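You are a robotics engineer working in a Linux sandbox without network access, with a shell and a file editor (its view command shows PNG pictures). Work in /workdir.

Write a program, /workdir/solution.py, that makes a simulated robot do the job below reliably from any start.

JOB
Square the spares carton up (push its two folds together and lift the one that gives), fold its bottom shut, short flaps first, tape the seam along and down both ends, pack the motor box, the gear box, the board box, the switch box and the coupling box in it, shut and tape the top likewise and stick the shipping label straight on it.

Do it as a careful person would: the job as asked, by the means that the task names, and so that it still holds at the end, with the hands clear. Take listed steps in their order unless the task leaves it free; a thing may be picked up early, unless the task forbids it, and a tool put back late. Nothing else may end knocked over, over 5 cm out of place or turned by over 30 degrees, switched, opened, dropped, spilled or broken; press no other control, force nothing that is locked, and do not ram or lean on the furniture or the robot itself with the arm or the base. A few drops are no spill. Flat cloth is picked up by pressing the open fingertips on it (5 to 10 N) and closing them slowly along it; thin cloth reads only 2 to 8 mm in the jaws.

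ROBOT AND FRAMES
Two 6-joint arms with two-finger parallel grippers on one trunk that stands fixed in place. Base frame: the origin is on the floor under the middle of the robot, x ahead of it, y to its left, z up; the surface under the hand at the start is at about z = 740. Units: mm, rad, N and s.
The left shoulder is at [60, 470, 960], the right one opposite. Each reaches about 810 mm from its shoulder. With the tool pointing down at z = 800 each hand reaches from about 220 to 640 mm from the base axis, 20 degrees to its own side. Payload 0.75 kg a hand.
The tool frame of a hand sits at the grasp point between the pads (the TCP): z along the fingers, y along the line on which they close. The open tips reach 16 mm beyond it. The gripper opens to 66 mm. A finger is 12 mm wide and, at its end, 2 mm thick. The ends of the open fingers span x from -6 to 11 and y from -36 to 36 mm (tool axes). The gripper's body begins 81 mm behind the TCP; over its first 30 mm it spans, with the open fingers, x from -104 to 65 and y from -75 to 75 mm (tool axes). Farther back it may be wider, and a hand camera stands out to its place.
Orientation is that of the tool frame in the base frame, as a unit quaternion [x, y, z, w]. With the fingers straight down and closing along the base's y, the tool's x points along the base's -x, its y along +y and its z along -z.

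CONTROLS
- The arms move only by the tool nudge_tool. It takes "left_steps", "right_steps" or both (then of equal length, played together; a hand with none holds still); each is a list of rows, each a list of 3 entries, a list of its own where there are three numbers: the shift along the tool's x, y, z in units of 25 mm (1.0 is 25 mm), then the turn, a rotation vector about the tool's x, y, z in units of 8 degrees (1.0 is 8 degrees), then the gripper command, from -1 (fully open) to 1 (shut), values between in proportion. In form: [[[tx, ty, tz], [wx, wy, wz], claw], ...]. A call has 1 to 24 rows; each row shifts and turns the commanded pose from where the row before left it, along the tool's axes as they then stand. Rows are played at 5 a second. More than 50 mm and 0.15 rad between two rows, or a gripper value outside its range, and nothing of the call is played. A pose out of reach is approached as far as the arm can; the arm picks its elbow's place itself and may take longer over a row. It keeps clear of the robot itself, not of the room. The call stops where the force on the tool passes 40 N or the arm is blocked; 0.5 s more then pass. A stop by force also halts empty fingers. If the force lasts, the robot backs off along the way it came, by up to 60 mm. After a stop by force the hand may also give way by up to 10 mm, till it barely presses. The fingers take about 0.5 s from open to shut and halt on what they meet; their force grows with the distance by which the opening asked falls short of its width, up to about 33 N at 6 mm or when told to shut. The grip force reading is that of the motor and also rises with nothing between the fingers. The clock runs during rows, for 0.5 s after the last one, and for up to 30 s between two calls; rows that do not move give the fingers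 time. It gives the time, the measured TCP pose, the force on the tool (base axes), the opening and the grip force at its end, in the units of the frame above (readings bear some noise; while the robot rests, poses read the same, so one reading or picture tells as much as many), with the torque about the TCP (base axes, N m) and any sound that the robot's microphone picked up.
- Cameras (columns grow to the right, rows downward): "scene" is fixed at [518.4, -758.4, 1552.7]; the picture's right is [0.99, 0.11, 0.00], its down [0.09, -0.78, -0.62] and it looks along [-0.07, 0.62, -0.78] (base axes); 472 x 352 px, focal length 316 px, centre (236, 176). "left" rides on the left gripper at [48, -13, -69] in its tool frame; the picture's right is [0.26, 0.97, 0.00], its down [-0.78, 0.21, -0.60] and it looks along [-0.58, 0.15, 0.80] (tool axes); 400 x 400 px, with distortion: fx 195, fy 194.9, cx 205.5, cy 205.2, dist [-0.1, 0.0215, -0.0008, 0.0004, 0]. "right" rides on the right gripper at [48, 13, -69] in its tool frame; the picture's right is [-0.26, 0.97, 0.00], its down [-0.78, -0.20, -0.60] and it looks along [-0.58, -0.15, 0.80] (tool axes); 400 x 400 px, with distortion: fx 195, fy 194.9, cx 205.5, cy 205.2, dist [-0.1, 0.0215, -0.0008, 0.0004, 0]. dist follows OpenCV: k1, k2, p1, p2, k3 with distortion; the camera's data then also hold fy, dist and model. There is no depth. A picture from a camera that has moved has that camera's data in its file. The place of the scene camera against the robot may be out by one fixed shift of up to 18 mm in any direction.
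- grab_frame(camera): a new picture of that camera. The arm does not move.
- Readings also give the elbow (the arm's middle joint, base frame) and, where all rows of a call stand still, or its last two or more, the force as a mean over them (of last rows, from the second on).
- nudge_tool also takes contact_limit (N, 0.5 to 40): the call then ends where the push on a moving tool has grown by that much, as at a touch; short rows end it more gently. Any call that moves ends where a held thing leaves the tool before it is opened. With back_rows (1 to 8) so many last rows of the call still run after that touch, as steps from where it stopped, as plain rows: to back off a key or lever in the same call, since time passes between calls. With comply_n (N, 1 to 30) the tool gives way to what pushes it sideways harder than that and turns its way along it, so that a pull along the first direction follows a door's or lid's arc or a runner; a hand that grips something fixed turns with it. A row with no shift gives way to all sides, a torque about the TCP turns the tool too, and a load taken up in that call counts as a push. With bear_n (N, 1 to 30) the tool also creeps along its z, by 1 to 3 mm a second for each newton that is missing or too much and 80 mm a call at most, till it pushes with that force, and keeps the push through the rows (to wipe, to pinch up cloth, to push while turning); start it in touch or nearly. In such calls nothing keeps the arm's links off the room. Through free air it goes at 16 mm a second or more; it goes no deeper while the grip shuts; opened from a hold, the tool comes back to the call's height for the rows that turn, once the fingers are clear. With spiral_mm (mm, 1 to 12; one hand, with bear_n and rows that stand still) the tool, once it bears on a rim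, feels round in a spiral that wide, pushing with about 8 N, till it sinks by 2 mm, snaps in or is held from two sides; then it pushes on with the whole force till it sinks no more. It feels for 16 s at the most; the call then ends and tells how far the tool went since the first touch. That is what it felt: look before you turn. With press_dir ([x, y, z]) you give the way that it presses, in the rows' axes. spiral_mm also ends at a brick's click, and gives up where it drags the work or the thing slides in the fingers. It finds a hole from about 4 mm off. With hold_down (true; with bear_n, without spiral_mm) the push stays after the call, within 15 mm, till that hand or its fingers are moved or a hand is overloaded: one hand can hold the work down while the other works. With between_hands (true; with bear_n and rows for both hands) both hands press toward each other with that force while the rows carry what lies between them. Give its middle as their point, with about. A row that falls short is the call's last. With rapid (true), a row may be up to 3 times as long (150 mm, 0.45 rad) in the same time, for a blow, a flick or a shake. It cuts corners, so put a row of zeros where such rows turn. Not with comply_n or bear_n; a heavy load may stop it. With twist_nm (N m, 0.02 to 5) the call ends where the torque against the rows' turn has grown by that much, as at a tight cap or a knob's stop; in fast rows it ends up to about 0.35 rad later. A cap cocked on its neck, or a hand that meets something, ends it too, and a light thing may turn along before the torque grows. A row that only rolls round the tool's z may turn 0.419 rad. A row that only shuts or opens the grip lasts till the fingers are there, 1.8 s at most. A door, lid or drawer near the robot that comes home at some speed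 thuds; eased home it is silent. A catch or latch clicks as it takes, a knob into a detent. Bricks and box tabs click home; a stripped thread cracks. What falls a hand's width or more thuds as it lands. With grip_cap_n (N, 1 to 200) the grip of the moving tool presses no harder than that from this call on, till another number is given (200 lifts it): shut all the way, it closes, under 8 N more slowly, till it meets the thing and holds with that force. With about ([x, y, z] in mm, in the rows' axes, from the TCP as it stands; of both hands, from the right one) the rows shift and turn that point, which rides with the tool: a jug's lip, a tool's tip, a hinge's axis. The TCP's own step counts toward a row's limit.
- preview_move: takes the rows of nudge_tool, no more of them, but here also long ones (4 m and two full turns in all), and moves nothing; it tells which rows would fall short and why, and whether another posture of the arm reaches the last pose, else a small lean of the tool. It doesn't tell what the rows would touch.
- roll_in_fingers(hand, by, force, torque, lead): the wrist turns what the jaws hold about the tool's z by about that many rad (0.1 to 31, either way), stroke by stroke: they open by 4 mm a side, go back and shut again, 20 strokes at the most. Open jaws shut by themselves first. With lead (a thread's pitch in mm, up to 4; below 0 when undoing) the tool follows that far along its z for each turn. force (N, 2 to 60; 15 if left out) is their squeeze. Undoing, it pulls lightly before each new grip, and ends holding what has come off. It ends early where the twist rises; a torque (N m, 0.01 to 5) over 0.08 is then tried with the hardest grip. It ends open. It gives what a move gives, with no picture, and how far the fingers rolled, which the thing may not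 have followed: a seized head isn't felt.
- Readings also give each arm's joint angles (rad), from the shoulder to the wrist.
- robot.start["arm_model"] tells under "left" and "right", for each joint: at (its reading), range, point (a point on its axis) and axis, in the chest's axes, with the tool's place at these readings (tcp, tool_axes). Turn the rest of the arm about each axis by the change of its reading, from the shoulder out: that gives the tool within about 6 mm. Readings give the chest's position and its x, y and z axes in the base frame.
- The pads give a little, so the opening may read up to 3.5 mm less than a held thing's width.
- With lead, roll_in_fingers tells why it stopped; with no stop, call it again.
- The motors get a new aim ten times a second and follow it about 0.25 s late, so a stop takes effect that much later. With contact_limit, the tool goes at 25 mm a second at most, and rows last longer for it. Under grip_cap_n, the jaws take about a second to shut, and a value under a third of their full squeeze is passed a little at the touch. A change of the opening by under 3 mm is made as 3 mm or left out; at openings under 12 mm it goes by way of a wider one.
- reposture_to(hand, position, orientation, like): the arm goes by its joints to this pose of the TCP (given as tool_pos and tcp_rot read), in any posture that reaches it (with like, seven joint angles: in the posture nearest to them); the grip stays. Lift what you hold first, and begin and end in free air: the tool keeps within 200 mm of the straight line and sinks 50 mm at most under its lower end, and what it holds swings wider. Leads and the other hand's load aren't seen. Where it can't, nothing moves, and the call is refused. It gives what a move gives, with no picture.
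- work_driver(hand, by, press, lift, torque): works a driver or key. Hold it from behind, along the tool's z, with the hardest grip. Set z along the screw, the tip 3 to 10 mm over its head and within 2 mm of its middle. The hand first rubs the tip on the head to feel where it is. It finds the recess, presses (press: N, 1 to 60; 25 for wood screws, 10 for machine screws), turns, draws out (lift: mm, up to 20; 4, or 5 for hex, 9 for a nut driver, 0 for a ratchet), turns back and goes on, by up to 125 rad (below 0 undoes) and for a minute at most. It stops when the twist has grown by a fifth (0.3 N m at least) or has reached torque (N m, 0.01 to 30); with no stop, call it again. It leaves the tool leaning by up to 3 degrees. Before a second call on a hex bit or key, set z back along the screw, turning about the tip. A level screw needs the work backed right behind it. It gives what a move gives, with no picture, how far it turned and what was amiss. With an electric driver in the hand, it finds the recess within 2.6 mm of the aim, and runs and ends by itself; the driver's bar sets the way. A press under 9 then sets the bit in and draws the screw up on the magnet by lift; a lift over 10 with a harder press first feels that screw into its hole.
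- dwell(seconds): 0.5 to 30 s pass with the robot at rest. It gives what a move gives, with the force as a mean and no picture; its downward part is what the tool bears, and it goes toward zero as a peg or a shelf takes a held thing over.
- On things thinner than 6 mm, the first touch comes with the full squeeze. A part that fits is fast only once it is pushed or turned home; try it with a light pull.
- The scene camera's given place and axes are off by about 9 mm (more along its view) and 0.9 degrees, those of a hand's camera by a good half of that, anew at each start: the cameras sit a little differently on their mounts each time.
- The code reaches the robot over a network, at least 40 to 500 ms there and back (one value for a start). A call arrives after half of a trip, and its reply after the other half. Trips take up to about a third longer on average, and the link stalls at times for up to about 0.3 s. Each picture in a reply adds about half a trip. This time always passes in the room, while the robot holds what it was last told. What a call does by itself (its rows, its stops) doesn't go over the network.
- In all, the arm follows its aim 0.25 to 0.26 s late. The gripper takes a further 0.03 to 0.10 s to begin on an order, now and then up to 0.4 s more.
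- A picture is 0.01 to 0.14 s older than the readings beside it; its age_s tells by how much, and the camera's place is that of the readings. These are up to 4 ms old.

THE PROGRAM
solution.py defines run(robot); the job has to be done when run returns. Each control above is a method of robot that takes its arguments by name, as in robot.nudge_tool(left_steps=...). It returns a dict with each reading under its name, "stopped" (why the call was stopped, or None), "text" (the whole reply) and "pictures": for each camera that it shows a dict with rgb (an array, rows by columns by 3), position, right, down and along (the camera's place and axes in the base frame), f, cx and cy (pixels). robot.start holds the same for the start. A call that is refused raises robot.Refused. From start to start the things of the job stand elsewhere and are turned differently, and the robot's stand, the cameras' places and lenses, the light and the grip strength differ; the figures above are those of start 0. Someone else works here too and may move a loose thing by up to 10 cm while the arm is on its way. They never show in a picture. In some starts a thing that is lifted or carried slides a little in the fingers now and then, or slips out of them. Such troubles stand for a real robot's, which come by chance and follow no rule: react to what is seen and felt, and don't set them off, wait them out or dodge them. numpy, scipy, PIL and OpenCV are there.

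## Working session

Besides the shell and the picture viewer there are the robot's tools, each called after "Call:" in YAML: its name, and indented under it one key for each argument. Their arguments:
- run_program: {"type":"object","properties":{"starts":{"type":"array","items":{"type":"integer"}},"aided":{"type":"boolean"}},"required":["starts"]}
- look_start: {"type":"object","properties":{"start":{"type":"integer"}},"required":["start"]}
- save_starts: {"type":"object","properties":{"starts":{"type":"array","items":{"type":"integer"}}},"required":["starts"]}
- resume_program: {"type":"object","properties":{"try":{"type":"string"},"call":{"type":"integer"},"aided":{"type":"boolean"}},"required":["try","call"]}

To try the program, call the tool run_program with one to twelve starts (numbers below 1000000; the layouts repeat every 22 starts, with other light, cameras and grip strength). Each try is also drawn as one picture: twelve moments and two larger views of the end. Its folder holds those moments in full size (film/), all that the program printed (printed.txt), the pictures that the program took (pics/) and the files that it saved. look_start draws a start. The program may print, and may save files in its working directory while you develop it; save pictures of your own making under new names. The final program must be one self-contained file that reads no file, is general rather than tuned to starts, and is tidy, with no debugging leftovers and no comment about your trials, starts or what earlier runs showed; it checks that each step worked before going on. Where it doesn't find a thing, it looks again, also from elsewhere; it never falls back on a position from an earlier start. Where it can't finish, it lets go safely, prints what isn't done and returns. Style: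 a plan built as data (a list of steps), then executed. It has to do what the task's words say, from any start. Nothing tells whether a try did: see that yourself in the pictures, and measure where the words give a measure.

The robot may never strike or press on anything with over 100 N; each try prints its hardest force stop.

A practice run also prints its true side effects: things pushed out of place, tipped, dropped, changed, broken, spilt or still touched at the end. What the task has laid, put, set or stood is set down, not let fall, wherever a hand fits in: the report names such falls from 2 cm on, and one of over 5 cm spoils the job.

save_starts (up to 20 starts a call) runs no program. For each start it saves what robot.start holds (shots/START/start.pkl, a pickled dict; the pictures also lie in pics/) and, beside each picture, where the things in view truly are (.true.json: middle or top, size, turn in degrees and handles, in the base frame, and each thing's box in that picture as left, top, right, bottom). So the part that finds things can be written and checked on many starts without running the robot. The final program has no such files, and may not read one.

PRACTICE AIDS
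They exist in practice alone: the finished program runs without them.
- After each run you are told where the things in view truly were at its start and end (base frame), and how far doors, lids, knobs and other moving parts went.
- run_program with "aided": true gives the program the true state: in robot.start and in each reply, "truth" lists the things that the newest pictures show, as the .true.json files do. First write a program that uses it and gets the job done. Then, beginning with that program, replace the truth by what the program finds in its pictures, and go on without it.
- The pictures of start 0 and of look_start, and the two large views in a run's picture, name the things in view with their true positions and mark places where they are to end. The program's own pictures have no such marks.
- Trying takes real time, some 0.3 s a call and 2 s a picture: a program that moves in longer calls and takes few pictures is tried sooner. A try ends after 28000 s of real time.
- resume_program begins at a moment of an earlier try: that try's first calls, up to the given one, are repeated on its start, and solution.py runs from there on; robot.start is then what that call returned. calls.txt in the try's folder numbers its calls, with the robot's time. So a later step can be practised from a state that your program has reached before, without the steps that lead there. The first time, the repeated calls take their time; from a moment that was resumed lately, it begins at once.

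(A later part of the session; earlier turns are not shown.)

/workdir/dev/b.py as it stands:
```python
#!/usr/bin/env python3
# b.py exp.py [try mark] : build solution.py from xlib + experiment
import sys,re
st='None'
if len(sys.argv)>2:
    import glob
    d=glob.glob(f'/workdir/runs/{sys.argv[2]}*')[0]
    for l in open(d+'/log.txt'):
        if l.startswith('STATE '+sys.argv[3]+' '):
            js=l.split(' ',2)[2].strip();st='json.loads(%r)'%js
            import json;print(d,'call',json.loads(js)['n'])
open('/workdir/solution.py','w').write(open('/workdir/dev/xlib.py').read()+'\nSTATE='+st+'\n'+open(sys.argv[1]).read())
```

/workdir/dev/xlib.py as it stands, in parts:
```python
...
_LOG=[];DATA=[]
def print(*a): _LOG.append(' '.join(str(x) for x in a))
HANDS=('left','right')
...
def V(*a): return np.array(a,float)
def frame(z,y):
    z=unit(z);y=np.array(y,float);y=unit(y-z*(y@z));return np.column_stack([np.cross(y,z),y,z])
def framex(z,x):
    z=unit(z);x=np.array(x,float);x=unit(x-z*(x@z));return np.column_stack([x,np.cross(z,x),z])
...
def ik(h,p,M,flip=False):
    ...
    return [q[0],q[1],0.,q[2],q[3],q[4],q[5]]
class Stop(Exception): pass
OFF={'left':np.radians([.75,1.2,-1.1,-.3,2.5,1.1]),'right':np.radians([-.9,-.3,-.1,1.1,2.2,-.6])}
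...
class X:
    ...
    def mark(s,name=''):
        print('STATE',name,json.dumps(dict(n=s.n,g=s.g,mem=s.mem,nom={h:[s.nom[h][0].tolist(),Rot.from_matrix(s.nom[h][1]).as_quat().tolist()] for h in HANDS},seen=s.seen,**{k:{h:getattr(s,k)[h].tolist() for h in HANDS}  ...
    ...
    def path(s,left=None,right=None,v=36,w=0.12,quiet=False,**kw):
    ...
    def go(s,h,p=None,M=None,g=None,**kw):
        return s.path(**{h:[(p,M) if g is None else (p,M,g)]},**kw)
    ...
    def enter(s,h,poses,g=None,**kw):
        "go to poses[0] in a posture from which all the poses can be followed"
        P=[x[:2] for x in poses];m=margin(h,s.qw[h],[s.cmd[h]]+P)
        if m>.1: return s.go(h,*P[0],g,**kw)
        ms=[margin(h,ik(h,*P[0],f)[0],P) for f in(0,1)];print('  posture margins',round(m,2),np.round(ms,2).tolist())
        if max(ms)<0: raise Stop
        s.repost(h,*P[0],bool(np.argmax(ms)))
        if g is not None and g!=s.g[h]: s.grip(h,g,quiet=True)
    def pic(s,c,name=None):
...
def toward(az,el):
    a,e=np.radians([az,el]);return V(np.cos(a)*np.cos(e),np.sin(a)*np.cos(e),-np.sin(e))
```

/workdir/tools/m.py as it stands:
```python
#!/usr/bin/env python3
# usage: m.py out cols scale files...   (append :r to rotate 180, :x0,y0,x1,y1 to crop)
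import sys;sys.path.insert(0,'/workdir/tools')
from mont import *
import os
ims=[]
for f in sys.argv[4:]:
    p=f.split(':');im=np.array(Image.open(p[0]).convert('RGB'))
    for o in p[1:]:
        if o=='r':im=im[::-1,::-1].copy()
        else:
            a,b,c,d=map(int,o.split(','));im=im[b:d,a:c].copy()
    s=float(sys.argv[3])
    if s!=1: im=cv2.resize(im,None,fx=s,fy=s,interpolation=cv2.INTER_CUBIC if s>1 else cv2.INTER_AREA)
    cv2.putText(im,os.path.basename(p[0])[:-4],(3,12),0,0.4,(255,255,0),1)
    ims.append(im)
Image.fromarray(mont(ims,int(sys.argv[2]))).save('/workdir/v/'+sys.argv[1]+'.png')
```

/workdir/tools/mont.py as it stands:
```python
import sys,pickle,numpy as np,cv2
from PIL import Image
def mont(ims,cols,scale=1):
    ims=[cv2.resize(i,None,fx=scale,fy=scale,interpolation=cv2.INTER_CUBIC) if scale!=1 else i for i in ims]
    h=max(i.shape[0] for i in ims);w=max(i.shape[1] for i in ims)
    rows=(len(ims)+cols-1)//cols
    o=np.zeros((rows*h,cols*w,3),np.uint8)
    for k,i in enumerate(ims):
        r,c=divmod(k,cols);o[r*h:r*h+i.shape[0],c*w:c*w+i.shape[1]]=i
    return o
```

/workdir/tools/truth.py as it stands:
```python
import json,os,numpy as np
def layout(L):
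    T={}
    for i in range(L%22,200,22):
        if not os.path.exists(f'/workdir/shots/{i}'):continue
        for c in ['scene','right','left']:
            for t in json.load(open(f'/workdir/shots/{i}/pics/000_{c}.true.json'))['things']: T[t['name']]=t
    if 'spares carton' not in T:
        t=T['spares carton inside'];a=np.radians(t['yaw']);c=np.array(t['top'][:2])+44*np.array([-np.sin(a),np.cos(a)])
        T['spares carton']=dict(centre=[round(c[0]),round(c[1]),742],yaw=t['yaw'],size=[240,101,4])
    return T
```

View /workdir/v/a.png

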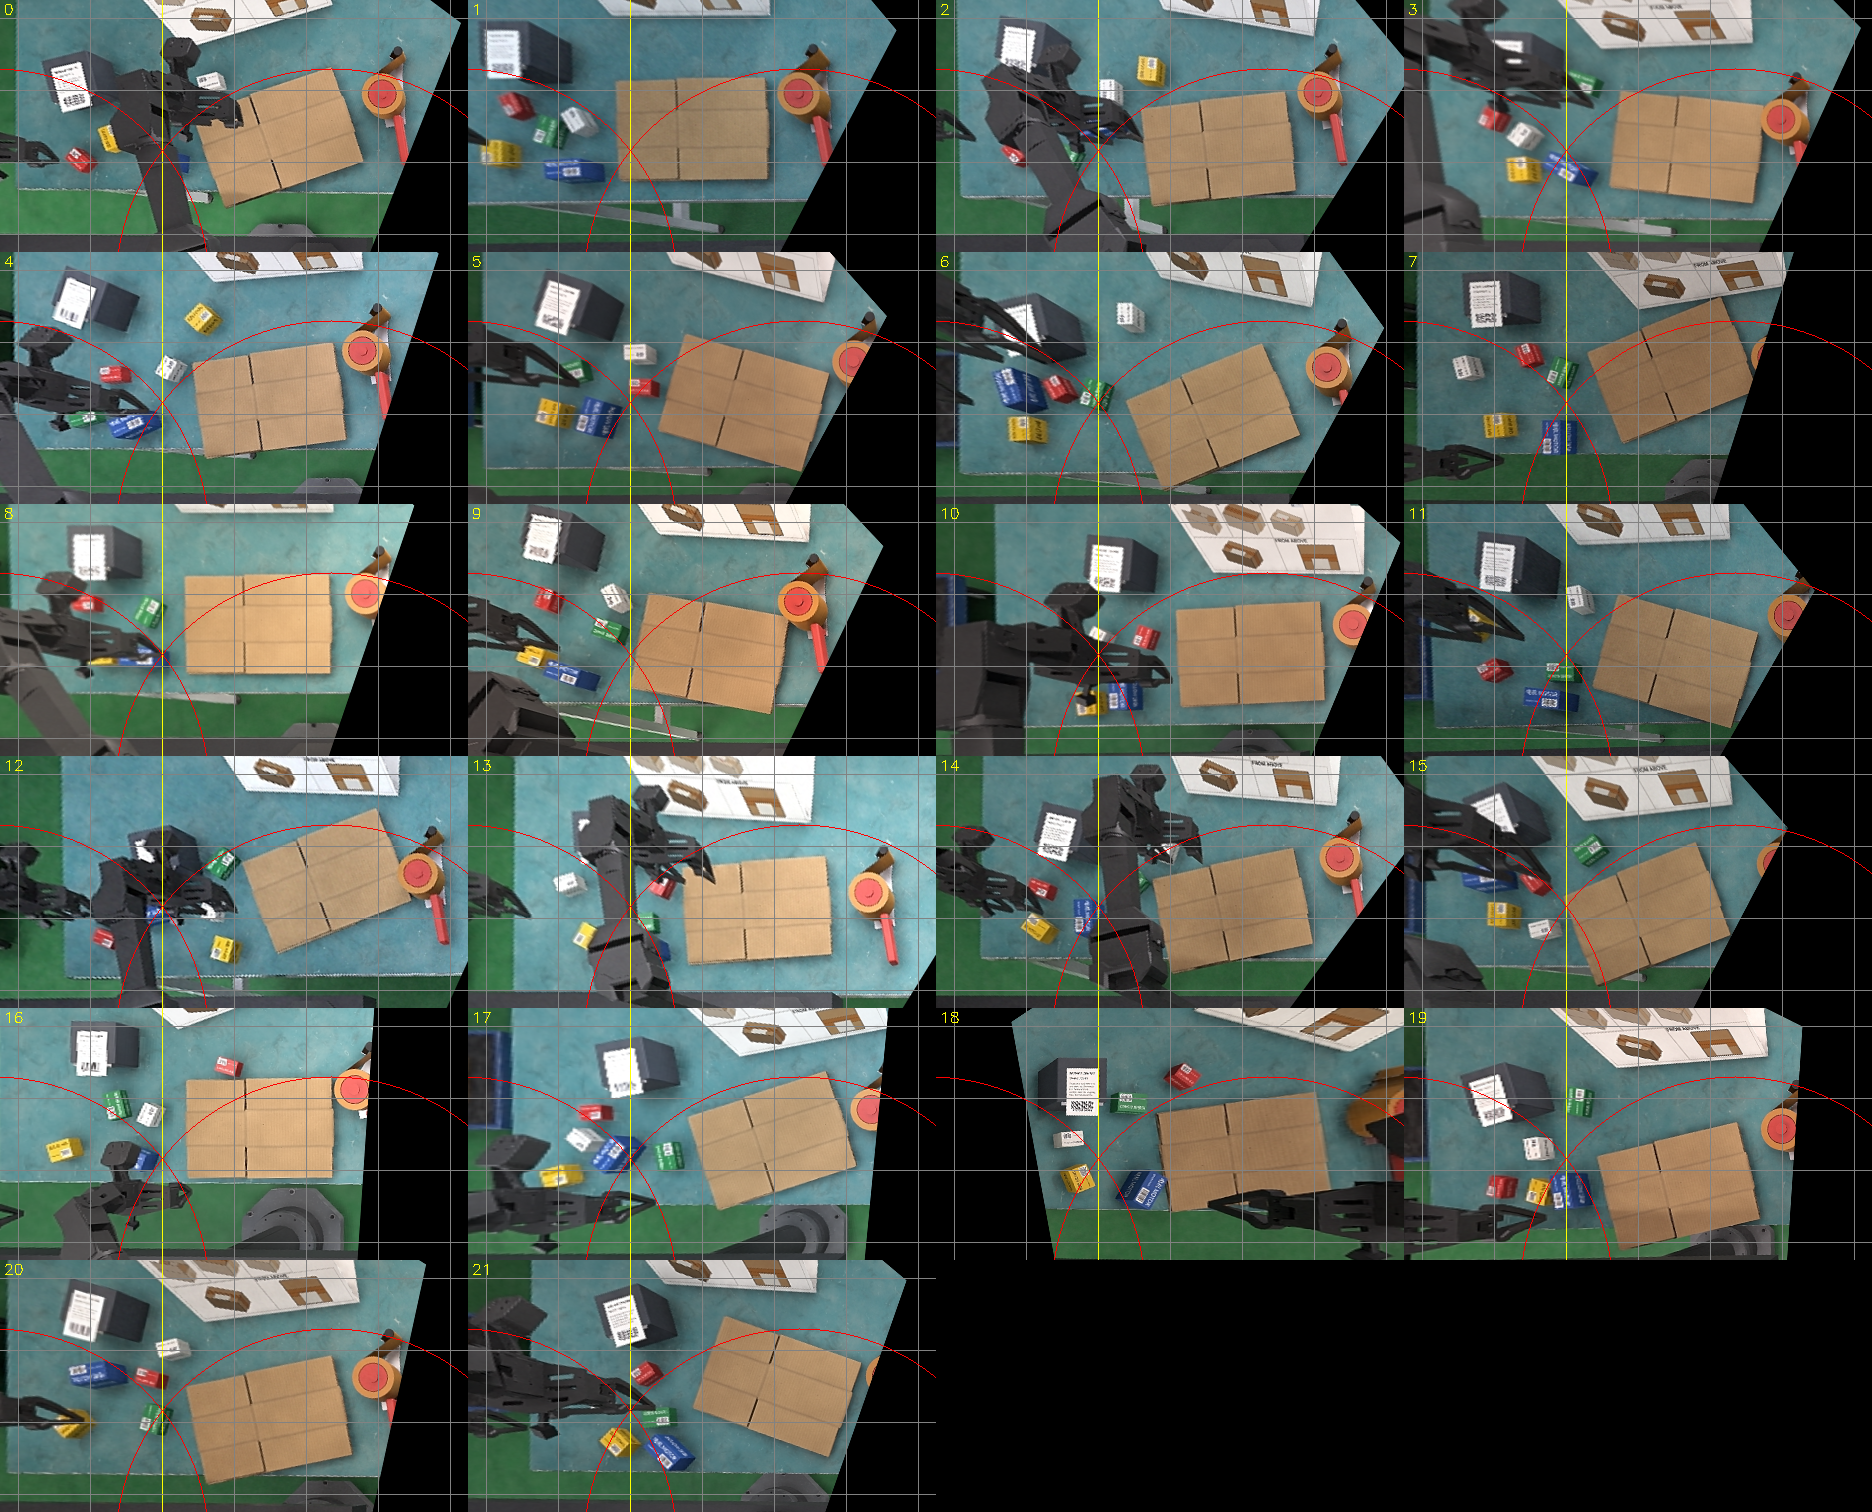

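```bash
cd /workdir; python3 - <<'E'
import sys;sys.path.insert(0,'tools')
from truth import *
for L in range(22):
    T=layout(L)
    f=lambda n:(f"{int(T[n].get('centre',T[n].get('top'))[0])},{int(T[n].get('centre',T[n].get('top'))[1])},{int(T[n]['yaw'])}" if n in T else '-')
    print(L,'C',f('spares carton'),'G',f('red tape gun'),'F',f('label feeder'),'Lf',f('leaflet'),'|',' '.join(f(n+' box') for n in('motor','gear','board','switch','coupling')))
print(layout(0).keys())
E
```

```text
0 C 420,-255,-71 G - F 582,169,-75 Lf - | 376,-40,-94 441,101,21 501,-26,-78 379,195,48 593,-157,106
1 C 490,-125,-90 G - F - Lf - | 375,85,-87 424,287,179 484,161,162 553,245,-156 508,78,30
2 C 418,-255,-84 G - F - Lf - | 485,-36,-76 635,-163,-6 395,72,154 413,210,-140 579,-52,-180
3 C 459,-259,-96 G - F - Lf - | 378,-41,-119 375,94,6 620,-61,-107 518,181,150 470,93,-40
4 C 423,-209,-82 G - F - Lf - | 366,66,-66 658,-118,-44 392,218,-75 505,132,95 521,-26,-32
5 C 447,-242,-106 G - F - Lf - | 378,45,163 393,169,165 503,129,-76 461,-63,88 549,-55,-88
6 C 366,-274,-68 G - F 610,64,-76 Lf - | 464,137,17 361,128,3 460,-44,165 473,48,29 667,-140,-179
7 C 500,-209,-68 G 524,-596,10 F 712,145,-87 Lf - | 347,7,-180 379,179,7 525,13,158 571,102,21 536,269,-164
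8 C 490,-175,-90 G - F - Lf - | 395,42,-91 403,156,93 524,37,-29 547,206,-90 425,240,100
9 C 455,-124,-100 G - F - Lf - | 369,158,-108 421,263,-109 497,68,72 581,239,-16 586,47,-153
10 C 441,-346,-88 G - F - Lf 767,-541,-91 | 339,-98,-179 313,3,-173 432,84,-177 493,-148,160 488,-22,150
11 C 445,-220,-108 G - F 658,81,-98 Lf - | 314,25,-97 526,237,-41 392,4,88 401,190,117 587,-53,-171
12 C 479,-377,-70 G - F 567,-40,-78 Lf - | 422,10,102 318,-182,165 559,-172,-40 353,148,-114 430,-146,-5
13 C 426,-266,-86 G 424,-696,10 F 608,38,-86 Lf - | 311,-57,-80 349,102,150 392,-36,97 497,-91,-25 498,162,-72
14 C 414,-289,-78 G - F 624,54,-103 Lf - | 402,13,-177 377,154,53 502,-97,133 488,154,-109 595,-192,-19
15 C 361,-123,-69 G - F 632,144,-68 Lf - | 486,218,-83 387,188,-2 570,-48,-55 481,101,37 348,74,-76
16 C 503,-168,-89 G - F - Lf - | 425,81,68 441,279,-73 565,140,-166 673,-172,74 540,42,-25
17 C 452,-308,-72 G - F - Lf - | 441,12,-39 382,175,-74 436,-109,10 555,86,-87 481,112,-129
18 C 447,-268,-82 G - F - Lf - | 359,-68,150 386,90,23 590,-50,86 661,-188,53 491,114,95
19 C 345,-236,-78 G - F - Lf - | 358,-41,-172 357,41,163 602,-54,-10 373,163,165 475,55,8
20 C 383,-243,-78 G - F - Lf 792,-340,-82 | 513,111,101 384,185,132 400,-26,163 509,-17,74 586,-76,-75
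21 C 520,-334,-109 G - F 661,-61,-73 Lf - | 305,-135,-133 332,9,-134 401,-92,-84 521,-59,125 456,71,-150
dict_keys(['spares carton', 'motor box', 'spares carton inside', 'gear box', 'board box', 'switch box', 'coupling box', 'shipping label', 'spares carton left bottom flap', 'spares carton left wall', 'spares carton front bottom flap', 'spares carton left top flap', 'spares carton front top flap', 'spares carton back bottom flap', 'spares carton back wall', 'label feeder', 'spares carton back top flap'])
```

```bash
cd /workdir; cat > dev/gunlib.py <<'E'
TILT=np.radians(36)
MG=frame([np.sin(TILT),0,-np.cos(TILT)],[0,1,0]);PG=V(-48,-17,-3)   # tool in gun frame
ROLLER=V(141.5,-50.5,0)
def gunG(P,psi):
    a,s=np.radians([P,psi]);d=V(np.cos(a),np.sin(a),0);gx=-(d*np.cos(s)+Z*np.sin(s));gy=-d*np.sin(s)+Z*np.cos(s)
    return np.column_stack([gx,gy,np.cross(gx,gy)])
def gun(p,P,psi):
    "tool pose for roller centre at p, pull azimuth P, handle elevation psi"
    G=gunG(P,psi);return V(*p)+G@(PG-ROLLER),G@MG
E
cat dev/gunlib.py > dev/e10.py; cat >> dev/e10.py <<'E'
def main(x):
    h='right'
    def show(n):
        x.pic('scene',n);x.pic('left','l'+n)
        print('  ',{k:{a:b for a,b in t.items() if a not in('name','box')} for k,t in x.seen.items() if 'tape' in k})
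    # left hand holds the flat carton and looks at the roller
    ML=framex(toward(-90,45),Z)
    x.enter('left',[(V(490,-100,850),ML)],g=-1)
    x.go('left',V(490,-130,765),ML,v=12);x.go('left',V(490,-130,748),ML,v=5)
    show('a')
    x.go(h,*gun([560,-300,800],180,60),v=15);show('b')
    x.go(h,*gun([560,-300,770],180,60),v=5);show('c')
    x.go(h,*gun([560,-300,750],180,60),v=5);show('d')
    x.mark('touch')
    x.go(h,*gun([500,-300,750],180,60),v=8);show('e')
    x.go(h,*gun([420,-300,750],180,60),v=8);show('f')
    x.mark('pulled')
    x.go(h,*gun([420,-300,750],180,90),v=8);show('g')
    x.go(h,*gun([420,-300,750],180,115),v=8);show('h')
    x.go(h,*gun([420,-300,750],180,135),v=8);show('i')
    x.go(h,*gun([400,-300,820],180,120),v=8);show('j')
E
python3 dev/b.py dev/e10.py 028 up
```

```text
/workdir/runs/028_start1 call 12
```

Call:
resume_program:
  try: "028_start1"
  call: 12
  aided: true

```text
start 1: the program ran to its end; ended at 16 s after 0 calls; force stops 0; side effects: sc gun is still touched; picture: runs/030_start1/film.png
truly, at the start (base frame, mm): motor box middle [375.0, 85.0, 763.0], turned -87.0 degrees; spares carton inside top [445.0, -125.0, 828.0], turned -90.0 degrees; gear box middle [424.0, 287.0, 756.0], turned 179.0 degrees; board box middle [484.0, 161.0, 751.0], turned 162.0 degrees; switch box middle [553.0, 245.0, 753.0], turned -156.0 degrees; coupling box middle [508.0, 78.0, 755.0], turned 30.0 degrees; shipping label middle [645.0, 175.0, 815.0], turned -90.0 degrees; spares carton left bottom flap middle [400.0, -90.0, 749.0], turned to 0.0 degrees (shut 90.0, open 0.0); spares carton front bottom flap middle [396.0, -125.0, 742.0], turned to 0.0 degrees (shut 90.0, open 0.0); spares carton left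 wall middle [490.0, -90.0, 749.0], turned to 2.0 degrees (shut 90.0, open 0.0); spares carton back bottom flap middle [396.0, -295.0, 752.0], turned to 0.0 degrees (shut 90.0, open 0.0); spares carton right bottom flap middle [400.0, -330.0, 745.0], turned to -0.0 degrees (shut 90.0, open 0.0); spares carton back wall middle [490.0, -295.0, 752.0], turned to 178.0 degrees (shut 90.0, open 0.0); spares carton left top flap middle [580.0, -90.0, 749.0], turned to 0.0 degrees (shut 90.0, open 0.0); spares carton front top flap middle [584.0, -125.0, 742.0], turned to 0.0 degrees (shut 90.0, open 0.0); spares carton right wall middle [490.0, -330.0, 745.0], turned to 2.0 degrees (shut 90.0, open 0.0)
truly, at the end (base frame, mm): motor box middle [375.0, 85.0, 763.0], turned -87.0 degrees; gear box middle [424.0, 287.0, 756.0], turned 179.0 degrees; board box middle [484.0, 161.0, 751.0], turned 162.0 degrees; switch box middle [553.0, 245.0, 753.0], turned -156.0 degrees; coupling box middle [508.0, 78.0, 755.0], turned 30.0 degrees; shipping label middle [645.0, 175.0, 815.0], turned -90.0 degrees; red tape gun middle [484.0, -300.0, 1033.0], turned 2.0 degrees; spares carton back bottom flap middle [396.0, -295.0, 752.0], turned to 0.0 degrees (shut 90.0, open 0.0); spares carton back wall middle [490.0, -295.0, 752.0], turned to 178.0 degrees (shut 90.0, open 0.0); spares carton right bottom flap middle [400.0, -330.0, 745.0], turned to -0.0 degrees (shut 90.0, open 0.0); spares carton right wall middle [490.0, -330.0, 745.0], turned to 2.0 degrees (shut 90.0, open 0.0); spares carton back top flap middle [584.0, -295.0, 752.0], turned to 0.0 degrees (shut 90.0, open 0.0); spares carton right top flap middle [580.0, -330.0, 745.0], turned to -0.0 degrees (shut 90.0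, open 0.0); spares carton left bottom flap middle [400.0, -90.0, 749.0], turned to 0.0 degrees (shut 90.0, open 0.0); spares carton front bottom flap middle [396.0, -125.0, 742.0], turned to 0.0 degrees (shut 90.0, open 0.0); spares carton left wall middle [490.0, -90.0, 749.0], turned to 2.0 degrees (shut 90.0, open 0.0)
truly, parts that move: spares carton left bottom flap turns from 90 (shut) to 0 (open) degrees: 0 at the start, 0 to 0 on the way, 0 at the end; spares carton front bottom flap turns from 90 (shut) to 0 (open) degrees: 0 at the start, 0 to 0 on the way, 0 at the end; spares carton left wall turns from 90 (shut) to 0 (open) degrees: 2 at the start, 2 to 2 on the way, 2 at the end; spares carton back bottom flap turns from 90 (shut) to 0 (open) degrees: 0 at the start, 0 to 0 on the way, 0 at the end; spares carton right bottom flap turns from 90 (shut) to 0 (open) degrees: -0 at the start, -0 to -0 on the way, -0 at the end; spares carton back wall turns from 90 (shut) to 0 (open) degrees: 178 at the start, 178 to 178 on the way, 178 at the end; spares carton left top flap turns from 90 (shut) to 0 (open) degrees: 0 at the start, 0 to 0 on the way, 0 at the end; spares carton front top flap turns from 90 (shut) to 0 (open) degrees: 0 at the start, 0 to 0 on the way, 0 at the end
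```

```bash
cd /workdir; cat dev/p; dev/p 030
```

```text
#!/bin/bash
d=$(ls -d /workdir/runs/${1}* | tail -1); echo $d; grep -v '^STATE' $d/log.txt | cut -c1-${2:-260}
/workdir/runs/030_start1
  posture margins -0.16 [-0.16, -0.16]
stopped
```

```bash
cd /workdir; cat > tools/k.py <<'E'
exec(open('/workdir/dev/xlib.py').read().split('class Stop')[0]);exec(open('/workdir/dev/xlib.py').read().split('class Stop')[1].join(['class Stop','']).replace('def print','def _p'))
import builtins;print=builtins.print
exec(open('/workdir/dev/gunlib.py').read())
def show(h,p,M): print(h,np.round(p),[np.round(ik(h,p,M,f)[0],2).tolist() for f in(0,1)],round(ik(h,p,M)[1]))
E
python3 - <<'E'
exec(open('tools/k.py').read())
for el in (30,45,60,75):
  for up in (Z,-Z):
    M=framex(toward(-90,el),up);show('left',V(490,-100,850),M);show('left',V(490,-130,750),M)
E
```

```text
left [ 490. -100.  850.] [[-0.75, 1.13, 0.72, -1.11, 0.79, -1.69], [-0.75, 1.13, 0.72, 2.03, -0.79, 1.45]] 585
left [ 490. -130.  750.] [[-0.78, 1.55, 0.2, -1.01, 0.81, -1.84], [-0.78, 1.55, 0.2, 2.13, -0.81, 1.3]] 616
left [ 490. -100.  850.] [[-0.75, 1.13, 0.72, -1.11, 0.79, 1.45], [-0.75, 1.13, 0.72, 2.03, -0.79, -1.69]] 585
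left [ 490. -130.  750.] [[-0.78, 1.55, 0.2, -1.01, 0.81, 1.3], [-0.78, 1.55, 0.2, 2.13, -0.81, -1.84]] 616
left [ 490. -100.  850.] [[-0.78, 1.32, 0.2, -0.6, 1.09, -2.22], [-0.78, 1.32, 0.2, 2.54, -1.09, 0.92]] 608
left [ 490. -130.  750.] [[-0.82, 1.48, 0.2, -0.64, 0.94, -2.14], [-0.82, 1.48, 0.2, 2.5, -0.94, 1.0]] 633
left [ 490. -100.  850.] [[-0.78, 1.32, 0.2, -0.6, 1.09, 0.92], [-0.78, 1.32, 0.2, 2.54, -1.09, -2.22]] 608
left [ 490. -130.  750.] [[-0.82, 1.48, 0.2, -0.64, 0.94, 1.0], [-0.82, 1.48, 0.2, 2.5, -0.94, -2.14]] 633
left [ 490. -100.  850.] [[-0.83, 1.27, 0.2, -0.36, 1.28, -2.37], [-0.83, 1.27, 0.2, 2.78, -1.28, 0.78]] 640
left [ 490. -130.  750.] [[-0.86, 1.43, 0.2, -0.37, 1.13, -2.34], [-0.86, 1.43, 0.2, 2.77, -1.13, 0.8]] 661
left [ 490. -100.  850.] [[-0.83, 1.27, 0.2, -0.36, 1.28, 0.78], [-0.83, 1.27, 0.2, 2.78, -1.28, -2.37]] 640
left [ 490. -130.  750.] [[-0.86, 1.43, 0.2, -0.37, 1.13, 0.8], [-0.86, 1.43, 0.2, 2.77, -1.13, -2.34]] 661
left [ 490. -100.  850.] [[-0.88, 1.25, 0.2, -0.17, 1.49, -2.45], [-0.88, 1.25, 0.2, 2.98, -1.49, 0.69]] 679
left [ 490. -130.  750.] [[-0.91, 1.4, 0.2, -0.16, 1.34, -2.46], [-0.91, 1.4, 0.2, 2.98, -1.34, 0.69]] 697
left [ 490. -100.  850.] [[-0.88, 1.25, 0.2, -0.17, 1.49, 0.69], [-0.88, 1.25, 0.2, 2.98, -1.49, -2.45]] 679
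left [ 490. -130.  750.] [[-0.91, 1.4, 0.2, -0.16, 1.34, 0.69], [-0.91, 1.4, 0.2, 2.98, -1.34, -2.46]] 697
```

```bash
cd /workdir; sed -i 's/ML=framex(toward(-90,45),Z)/ML=framex(toward(-70,40),Z)/; s/V(490,-100,850)/V(480,-30,850)/; s/V(490,-130,765)/V(480,-60,765)/; s/V(490,-130,748)/V(480,-60,748)/' dev/e10.py; python3 - <<'E'
exec(open('tools/k.py').read())
M=framex(toward(-70,40),Z);show('left',V(480,-30,850),M);show('left',V(480,-60,748),M)
E
python3 dev/b.py dev/e10.py 028 up
```

```text
left [480. -30. 850.] [[-0.77, 0.78, 1.32, -1.03, 0.4, -1.85], [-0.77, 0.78, 1.32, 2.12, -0.4, 1.29]] 512
left [480. -60. 748.] [[-0.81, 1.06, 1.14, -1.24, 0.33, -1.64], [-0.81, 1.06, 1.14, 1.9, -0.33, 1.5]] 540
/workdir/runs/028_start1 call 12
```

Call:
resume_program:
  try: "028_start1"
  call: 12
  aided: true

```text
start 1: the program ran to its end; ended at 43 s after 26 calls; force stops 0; side effects: sc carton left is still touched; sc gun is still touched; picture: runs/031_start1/film.png
truly, at the start (base frame, mm): motor box middle [375.0, 85.0, 763.0], turned -87.0 degrees; spares carton inside top [445.0, -125.0, 828.0], turned -90.0 degrees; gear box middle [424.0, 287.0, 756.0], turned 179.0 degrees; board box middle [484.0, 161.0, 751.0], turned 162.0 degrees; switch box middle [553.0, 245.0, 753.0], turned -156.0 degrees; coupling box middle [508.0, 78.0, 755.0], turned 30.0 degrees; shipping label middle [645.0, 175.0, 815.0], turned -90.0 degrees; spares carton left bottom flap middle [400.0, -90.0, 749.0], turned to 0.0 degrees (shut 90.0, open 0.0); spares carton front bottom flap middle [396.0, -125.0, 742.0], turned to 0.0 degrees (shut 90.0, open 0.0); spares carton left wall middle [490.0, -90.0, 749.0], turned to 2.0 degrees (shut 90.0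, open 0.0); spares carton back bottom flap middle [396.0, -295.0, 752.0], turned to 0.0 degrees (shut 90.0, open 0.0); spares carton right bottom flap middle [400.0, -330.0, 745.0], turned to -0.0 degrees (shut 90.0, open 0.0); spares carton back wall middle [490.0, -295.0, 752.0], turned to 178.0 degrees (shut 90.0, open 0.0); spares carton left top flap middle [580.0, -90.0, 749.0], turned to 0.0 degrees (shut 90.0, open 0.0); spares carton front top flap middle [584.0, -125.0, 742.0], turned to 0.0 degrees (shut 90.0, open 0.0); spares carton right wall middle [490.0, -330.0, 745.0], turned to 2.0 degrees (shut 90.0, open 0.0)
truly, at the end (base frame, mm): motor box middle [375.0, 85.0, 763.0], turned -87.0 degrees; spares carton inside top [445.0, -125.0, 828.0], turned -90.0 degrees; gear box middle [424.0, 287.0, 756.0], turned 179.0 degrees; board box middle [484.0, 161.0, 751.0], turned 162.0 degrees; switch box middle [553.0, 245.0, 753.0], turned -156.0 degrees; coupling box middle [508.0, 78.0, 755.0], turned 30.0 degrees; shipping label middle [645.0, 175.0, 815.0], turned -90.0 degrees; spares carton left wall middle [490.0, -90.0, 749.0], turned to 2.0 degrees (shut 90.0, open 0.0); red tape gun middle [538.0, -297.0, 873.0], turned -179.0 degrees; spares carton left bottom flap middle [400.0, -90.0, 749.0], turned to 0.0 degrees (shut 90.0, open 0.0); spares carton front bottom flap middle [396.0, -125.0, 742.0], turned to 0.1 degrees (shut 90.0, open 0.0); spares carton left top flap middle [580.0, -90.0, 749.0], turned to 0.0 degrees (shut 90.0, open 0.0); spares carton front top flap middle [584.0, -125.0, 742.0], turned to 0.0 degrees (shut 90.0, open 0.0); spares carton back top flap middle [584.0, -295.0, 751.0], turned to 0.4 degrees (shut 90.0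, open 0.0); spares carton back wall middle [490.0, -295.0, 752.0], turned to 178.0 degrees (shut 90.0, open 0.0); spares carton right top flap middle [580.0, -330.0, 745.0], turned to -0.1 degrees (shut 90.0, open 0.0)
truly, parts that move: spares carton left bottom flap turns from 90 (shut) to 0 (open) degrees: 0 at the start, 0 to 0 on the way, 0 at the end; spares carton front bottom flap turns from 90 (shut) to 0 (open) degrees: 0 at the start, 0 to 0.1 on the way, 0.1 at the end; spares carton left wall turns from 90 (shut) to 0 (open) degrees: 2 at the start, 2 to 2 on the way, 2 at the end; spares carton back bottom flap turns from 90 (shut) to 0 (open) degrees: 0 at the start, 0 to 0.4 on the way, 0.4 at the end; spares carton right bottom flap turns from 90 (shut) to 0 (open) degrees: -0 at the start, -0 to -0 on the way, -0 at the end; spares carton back wall turns from 90 (shut) to 0 (open) degrees: 178 at the start, 178 to 178 on the way, 178 at the end; spares carton left top flap turns from 90 (shut) to 0 (open) degrees: 0 at the start, 0 to 0 on the way, 0 at the end; spares carton front top flap turns from 90 (shut) to 0 (open) degrees: 0 at the start, 0 to 0 on the way, 0 at the end
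```

```bash
cd /workdir; dev/p 031 400
```

```text
/workdir/runs/031_start1
#13 l at [478.7 -31.1 845.8] e [-1.3 -1.1 -4.2] r [ 0.5  0.5 -0.5] F [-9.5  9.3  3.8] g 66.0 
#14 l at [479.  -59.6 762.4] e [-1.   0.4 -2.6] r [ 0.2 -0.  -0.1] F [-7.4  7.6  7.9] g 66.0 
#15 l at [482.2 -63.7 754.8] e [ 2.2 -3.7  6.8] r [-0.9 -0.4  0.1] F [-5.6  7.1 10.3] g 66.0 
   {'red tape gun': {'centre': [483.0, -300.0, 1033.0], 'size': [307.0, 125.0, 58.0], 'yaw': 2.0, 'tilt': 91, 'foot_top_z': [885.0, 1181.0], 'handles': [[401.0, -302.0, 1081.0]]}}
#18 r at [ 494.5 -296.5  986.6] e [0.3 0.5 5.8] r [-0.1 -1.1 -0.3] F [-9.2  0.2 -3.4] g 21.8 
   {'red tape gun': {'centre': [535.0, -298.0, 958.0], 'size': [307.0, 125.0, 58.0], 'yaw': 3.0, 'tilt': 91, 'foot_top_z': [794.0, 1123.0], 'handles': [[473.0, -301.0, 1031.0]]}}
#21 r at [ 493.2 -296.8  955.4] e [-1.1  0.2  4.6] r [ 0.3 -0.5 -0.6] F [0.  0.1 0.4] g 21.8 
   {'red tape gun': {'centre': [533.0, -298.0, 926.0], 'size': [307.0, 125.0, 58.0], 'yaw': 3.0, 'tilt': 91, 'foot_top_z': [761.0, 1091.0], 'handles': [[472.0, -301.0, 999.0]]}}
#24 r at [ 496.1 -297.   940.4] e [ 1.9 -0.   9.6] r [ 0.3 -1.1 -0.7] F [-1.6  0.5  4.4] g 21.8 
   {'red tape gun': {'centre': [536.0, -299.0, 913.0], 'size': [307.0, 125.0, 58.0], 'yaw': 3.0, 'tilt': 91, 'foot_top_z': [748.0, 1077.0], 'handles': [[474.0, -301.0, 985.0]]}}
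#27 r at [ 438.2 -297.8  939.5] e [ 4.  -0.8  8.7] r [ 0.1 -1.8 -0.9] F [ 8.9 -0.2 -3.5] g 21.8 
   {'red tape gun': {'centre': [478.0, -300.0, 913.0], 'size': [307.0, 125.0, 58.0], 'yaw': 2.0, 'tilt': 91, 'foot_top_z': [748.0, 1077.0], 'handles': [[415.0, -302.0, 984.0]]}}
#30 r at [ 357.9 -298.1  939. ] e [ 3.6 -1.1  8.1] r [ 0.2 -2.  -0.9] F [ 7.5 -0.9 -1.7] g 21.8 
   {'red tape gun': {'centre': [398.0, -301.0, 912.0], 'size': [307.0, 125.0, 58.0], 'yaw': 2.0, 'tilt': 91, 'foot_top_z': [748.0, 1077.0], 'handles': [[334.0, -303.0, 983.0]]}}
#33 r at [ 456.6 -295.5  948.6] e [3.1 1.5 9.1] r [ 0.7 -1.7 -0.4] F [-9.1  0.3  0.6] g 21.8 
   {'red tape gun': {'centre': [479.0, -298.0, 907.0], 'size': [307.0, 125.0, 58.0], 'yaw': 35.0, 'tilt': 91, 'foot_top_z': [753.0, 1062.0], 'handles': [[461.0, -299.0, 1001.0]]}}
#36 r at [ 534.  -294.1  917.1] e [3.6 2.9 9.5] r [ 0.7 -1.4 -0.7] F [-13.3  -0.1   0.2] g 21.8 
   {'red tape gun': {'centre': [538.0, -297.0, 873.0], 'size': [307.0, 125.0, 58.0], 'yaw': -179.0, 'tilt': 90, 'foot_top_z': [707.0, 1038.0], 'handles': [[562.0, -296.0, 965.0]]}}
UNREACHABLE right [ 577.7 -297.   860.3] 601.0262217408408 [0.02, 1.28, 0.45, 1.05, 1.91, 2.11]
stopped
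```

```bash
cd /workdir; r=runs/031_start1; python3 tools/m.py a 4 1.1 $r/l{b,c,d,e,f,g,h}.png:r $r/h.png
```

```text
(no output)
```

View /workdir/v/a.png

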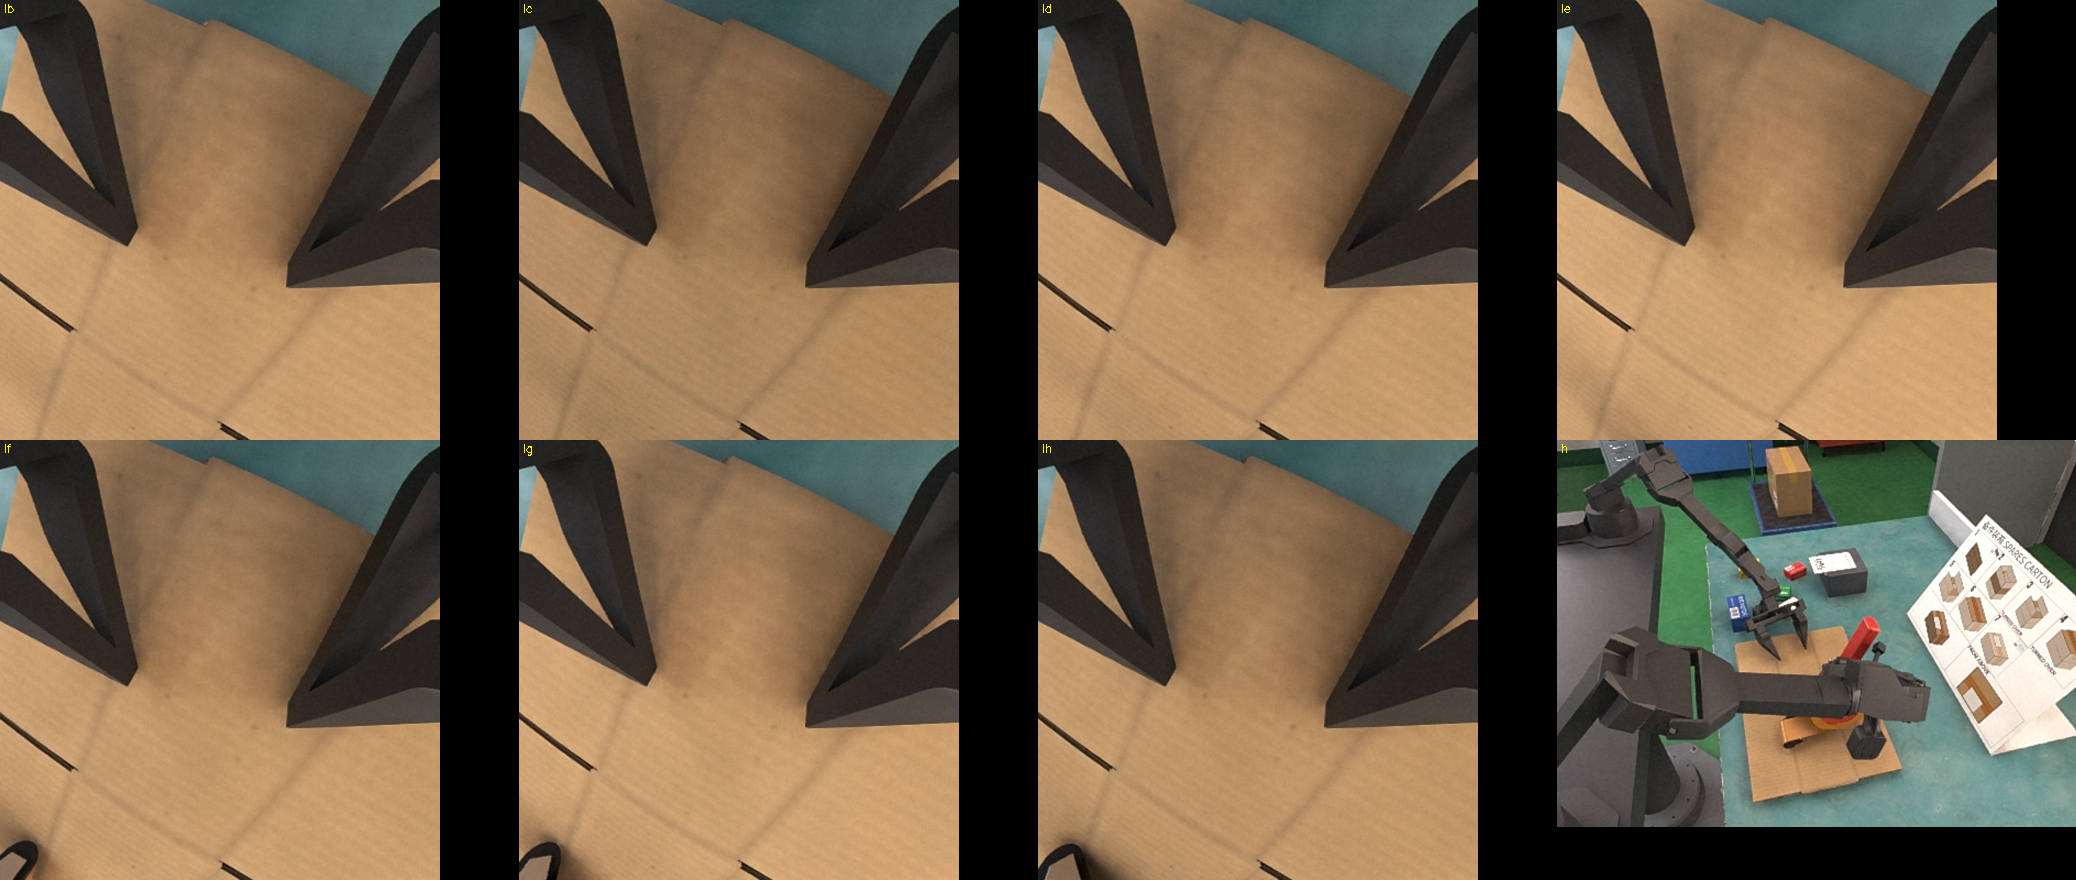

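```bash
cd /workdir; r=runs/031_start1; python3 tools/m.py a 3 3 $r/{c,d,e,f,g,h}.png:150,160,340,340
```

```text
(no output)
```

View /workdir/v/a.png

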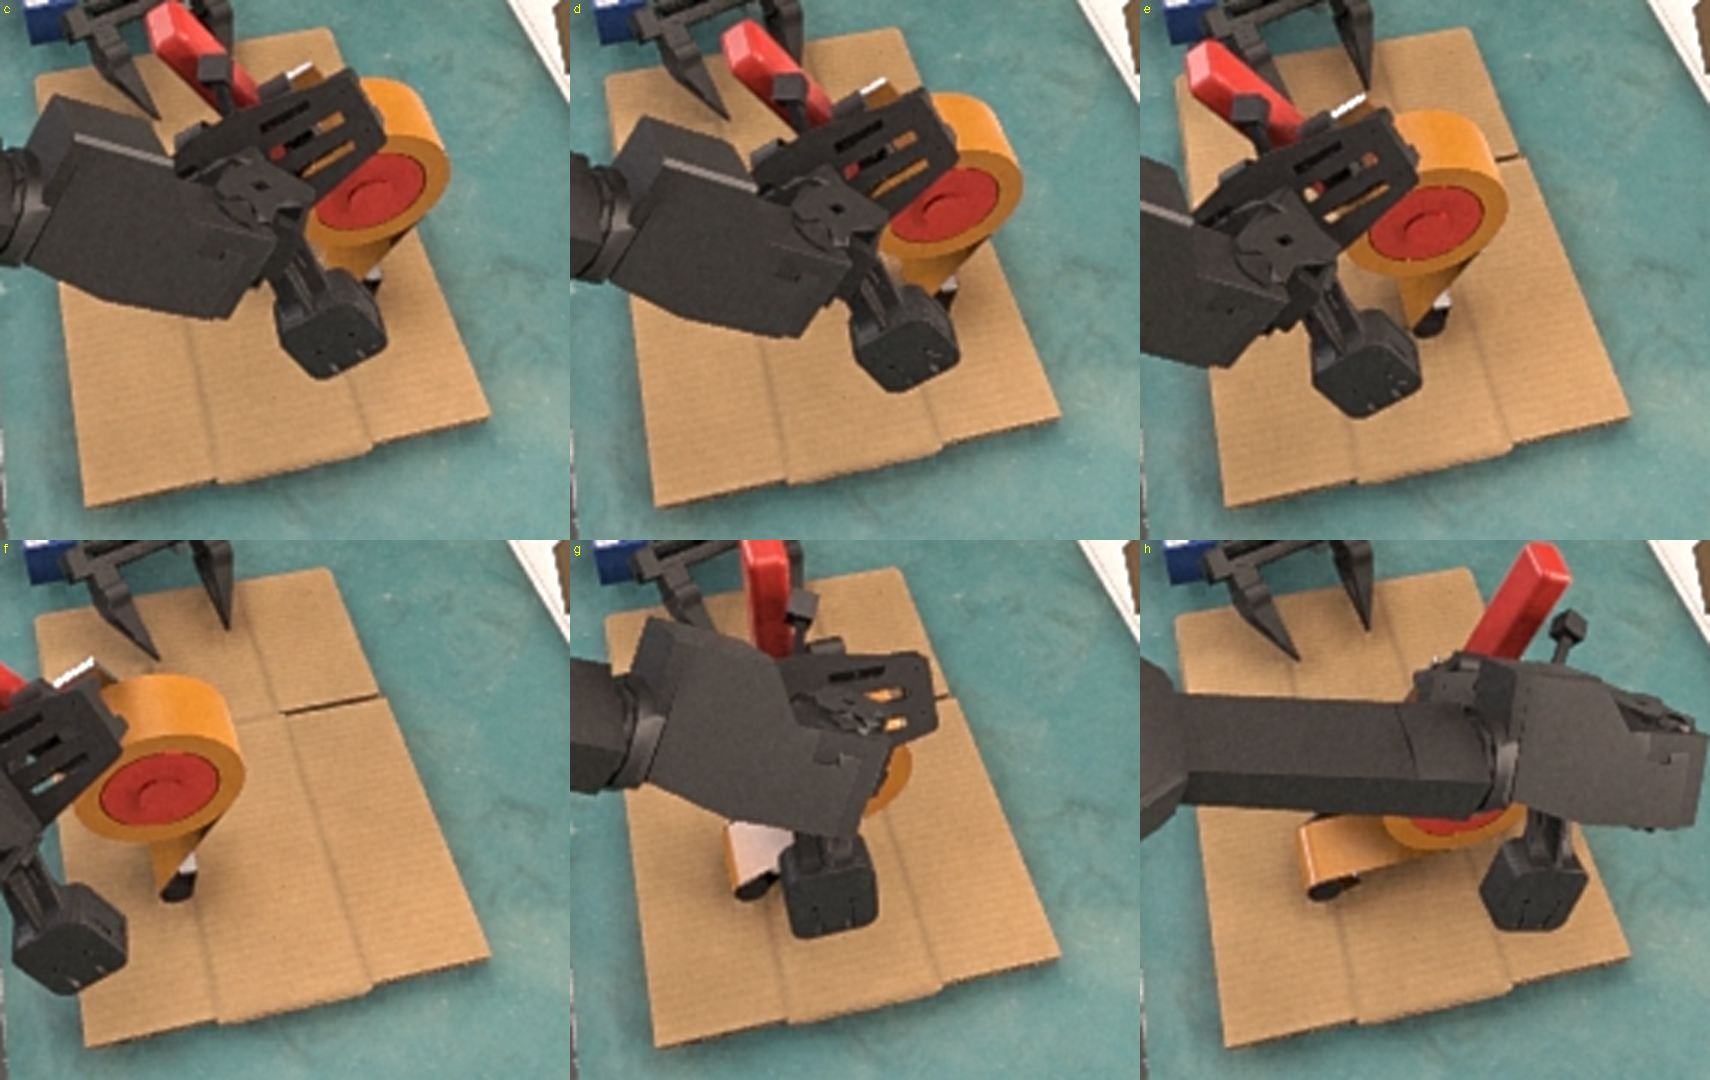

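```bash
cd /workdir; cat dev/gunlib.py > dev/e10.py; cat >> dev/e10.py <<'E'
def main(x):
    h='right'
    def show(n):
        x.pic('scene',n)
        print('  ',{k:{a:b for a,b in t.items() if a not in('name','box','size')} for k,t in x.fresh.items() if 'tape' in k or not any(w in k for w in('spares','box','label','leaflet'))})
    x.go(h,*gun([560,-300,735],180,60),v=5);show('c')
    x.go(h,*gun([560,-300,720],180,60),v=5);show('d')
    x.go(h,*gun([500,-300,720],180,60),v=8);show('e')
    x.go(h,*gun([400,-300,720],180,60),v=8);show('f')
    x.mark('pulled')
    x.go(h,*gun([400,-300,740],180,100),v=8);show('g')
    x.go(h,*gun([390,-300,820],180,100),v=8);show('h')
E
python3 dev/b.py dev/e10.py 031 touch
```

```text
/workdir/runs/031_start1 call 26
```

Call:
resume_program:
  try: "031_start1"
  call: 26
  aided: true

```text
start 1: the program ran to its end; ended at 47 s after 12 calls; force stops 0; side effects: sc carton left is still touched; sc gun is still touched; picture: runs/032_start1/film.png
truly, at the start (base frame, mm): motor box middle [375.0, 85.0, 763.0], turned -87.0 degrees; spares carton inside top [445.0, -125.0, 828.0], turned -90.0 degrees; gear box middle [424.0, 287.0, 756.0], turned 179.0 degrees; board box middle [484.0, 161.0, 751.0], turned 162.0 degrees; switch box middle [553.0, 245.0, 753.0], turned -156.0 degrees; coupling box middle [508.0, 78.0, 755.0], turned 30.0 degrees; shipping label middle [645.0, 175.0, 815.0], turned -90.0 degrees; spares carton left bottom flap middle [400.0, -90.0, 749.0], turned to 0.0 degrees (shut 90.0, open 0.0); spares carton front bottom flap middle [396.0, -125.0, 742.0], turned to 0.0 degrees (shut 90.0, open 0.0); spares carton left wall middle [490.0, -90.0, 749.0], turned to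 2.0 degrees (shut 90.0, open 0.0); spares carton back bottom flap middle [396.0, -295.0, 752.0], turned to 0.0 degrees (shut 90.0, open 0.0); spares carton right bottom flap middle [400.0, -330.0, 745.0], turned to -0.0 degrees (shut 90.0, open 0.0); spares carton back wall middle [490.0, -295.0, 752.0], turned to 178.0 degrees (shut 90.0, open 0.0); spares carton left top flap middle [580.0, -90.0, 749.0], turned to 0.0 degrees (shut 90.0, open 0.0); spares carton front top flap middle [584.0, -125.0, 742.0], turned to 0.0 degrees (shut 90.0, open 0.0); spares carton right wall middle [490.0, -330.0, 745.0], turned to 2.0 degrees (shut 90.0, open 0.0)
truly, at the end (base frame, mm): spares carton middle [490.0, -125.0, 742.0], turned -90.0 degrees; motor box middle [375.0, 85.0, 763.0], turned -87.0 degrees; spares carton inside top [445.0, -125.0, 828.0], turned -90.0 degrees; gear box middle [424.0, 287.0, 756.0], turned 179.0 degrees; board box middle [484.0, 161.0, 751.0], turned 162.0 degrees; switch box middle [553.0, 245.0, 753.0], turned -156.0 degrees; coupling box middle [508.0, 78.0, 755.0], turned 30.0 degrees; shipping label middle [645.0, 175.0, 815.0], turned -90.0 degrees; spares carton left wall middle [490.0, -90.0, 749.0], turned to 2.0 degrees (shut 90.0, open 0.0); red tape gun middle [476.0, -312.0, 975.0], turned -109.0 degrees; spares carton left bottom flap middle [400.0, -90.0, 749.0], turned to 0.0 degrees (shut 90.0, open 0.0); spares carton front bottom flap middle [396.0, -125.0, 742.0], turned to 0.1 degrees (shut 90.0, open 0.0); spares carton left top flap middle [580.0, -90.0, 749.0], turned to 0.0 degrees (shut 90.0, open 0.0); spares carton front top flap middle [584.0, -125.0, 742.0], turned to 0.1 degrees (shut 90.0, open 0.0);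 spares carton back wall middle [490.0, -295.0, 752.0], turned to 178.0 degrees (shut 90.0, open 0.0); spares carton back bottom flap middle [396.0, -295.0, 751.0], turned to 0.4 degrees (shut 90.0, open 0.0)
truly, parts that move: spares carton left bottom flap turns from 90 (shut) to 0 (open) degrees: 0 at the start, 0 to 0 on the way, 0 at the end; spares carton front bottom flap turns from 90 (shut) to 0 (open) degrees: 0 at the start, 0 to 0.1 on the way, 0.1 at the end; spares carton left wall turns from 90 (shut) to 0 (open) degrees: 2 at the start, 2 to 2 on the way, 2 at the end; spares carton back bottom flap turns from 90 (shut) to 0 (open) degrees: 0 at the start, 0 to 0.4 on the way, 0.4 at the end; spares carton right bottom flap turns from 90 (shut) to 0 (open) degrees: -0 at the start, -0 to -0 on the way, 0 at the end; spares carton back wall turns from 90 (shut) to 0 (open) degrees: 178 at the start, 178 to 178 on the way, 178 at the end; spares carton left top flap turns from 90 (shut) to 0 (open) degrees: 0 at the start, 0 to 0 on the way, 0 at the end; spares carton front top flap turns from 90 (shut) to 0 (open) degrees: 0 at the start, 0 to 0.1 on the way, 0.1 at the end
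```

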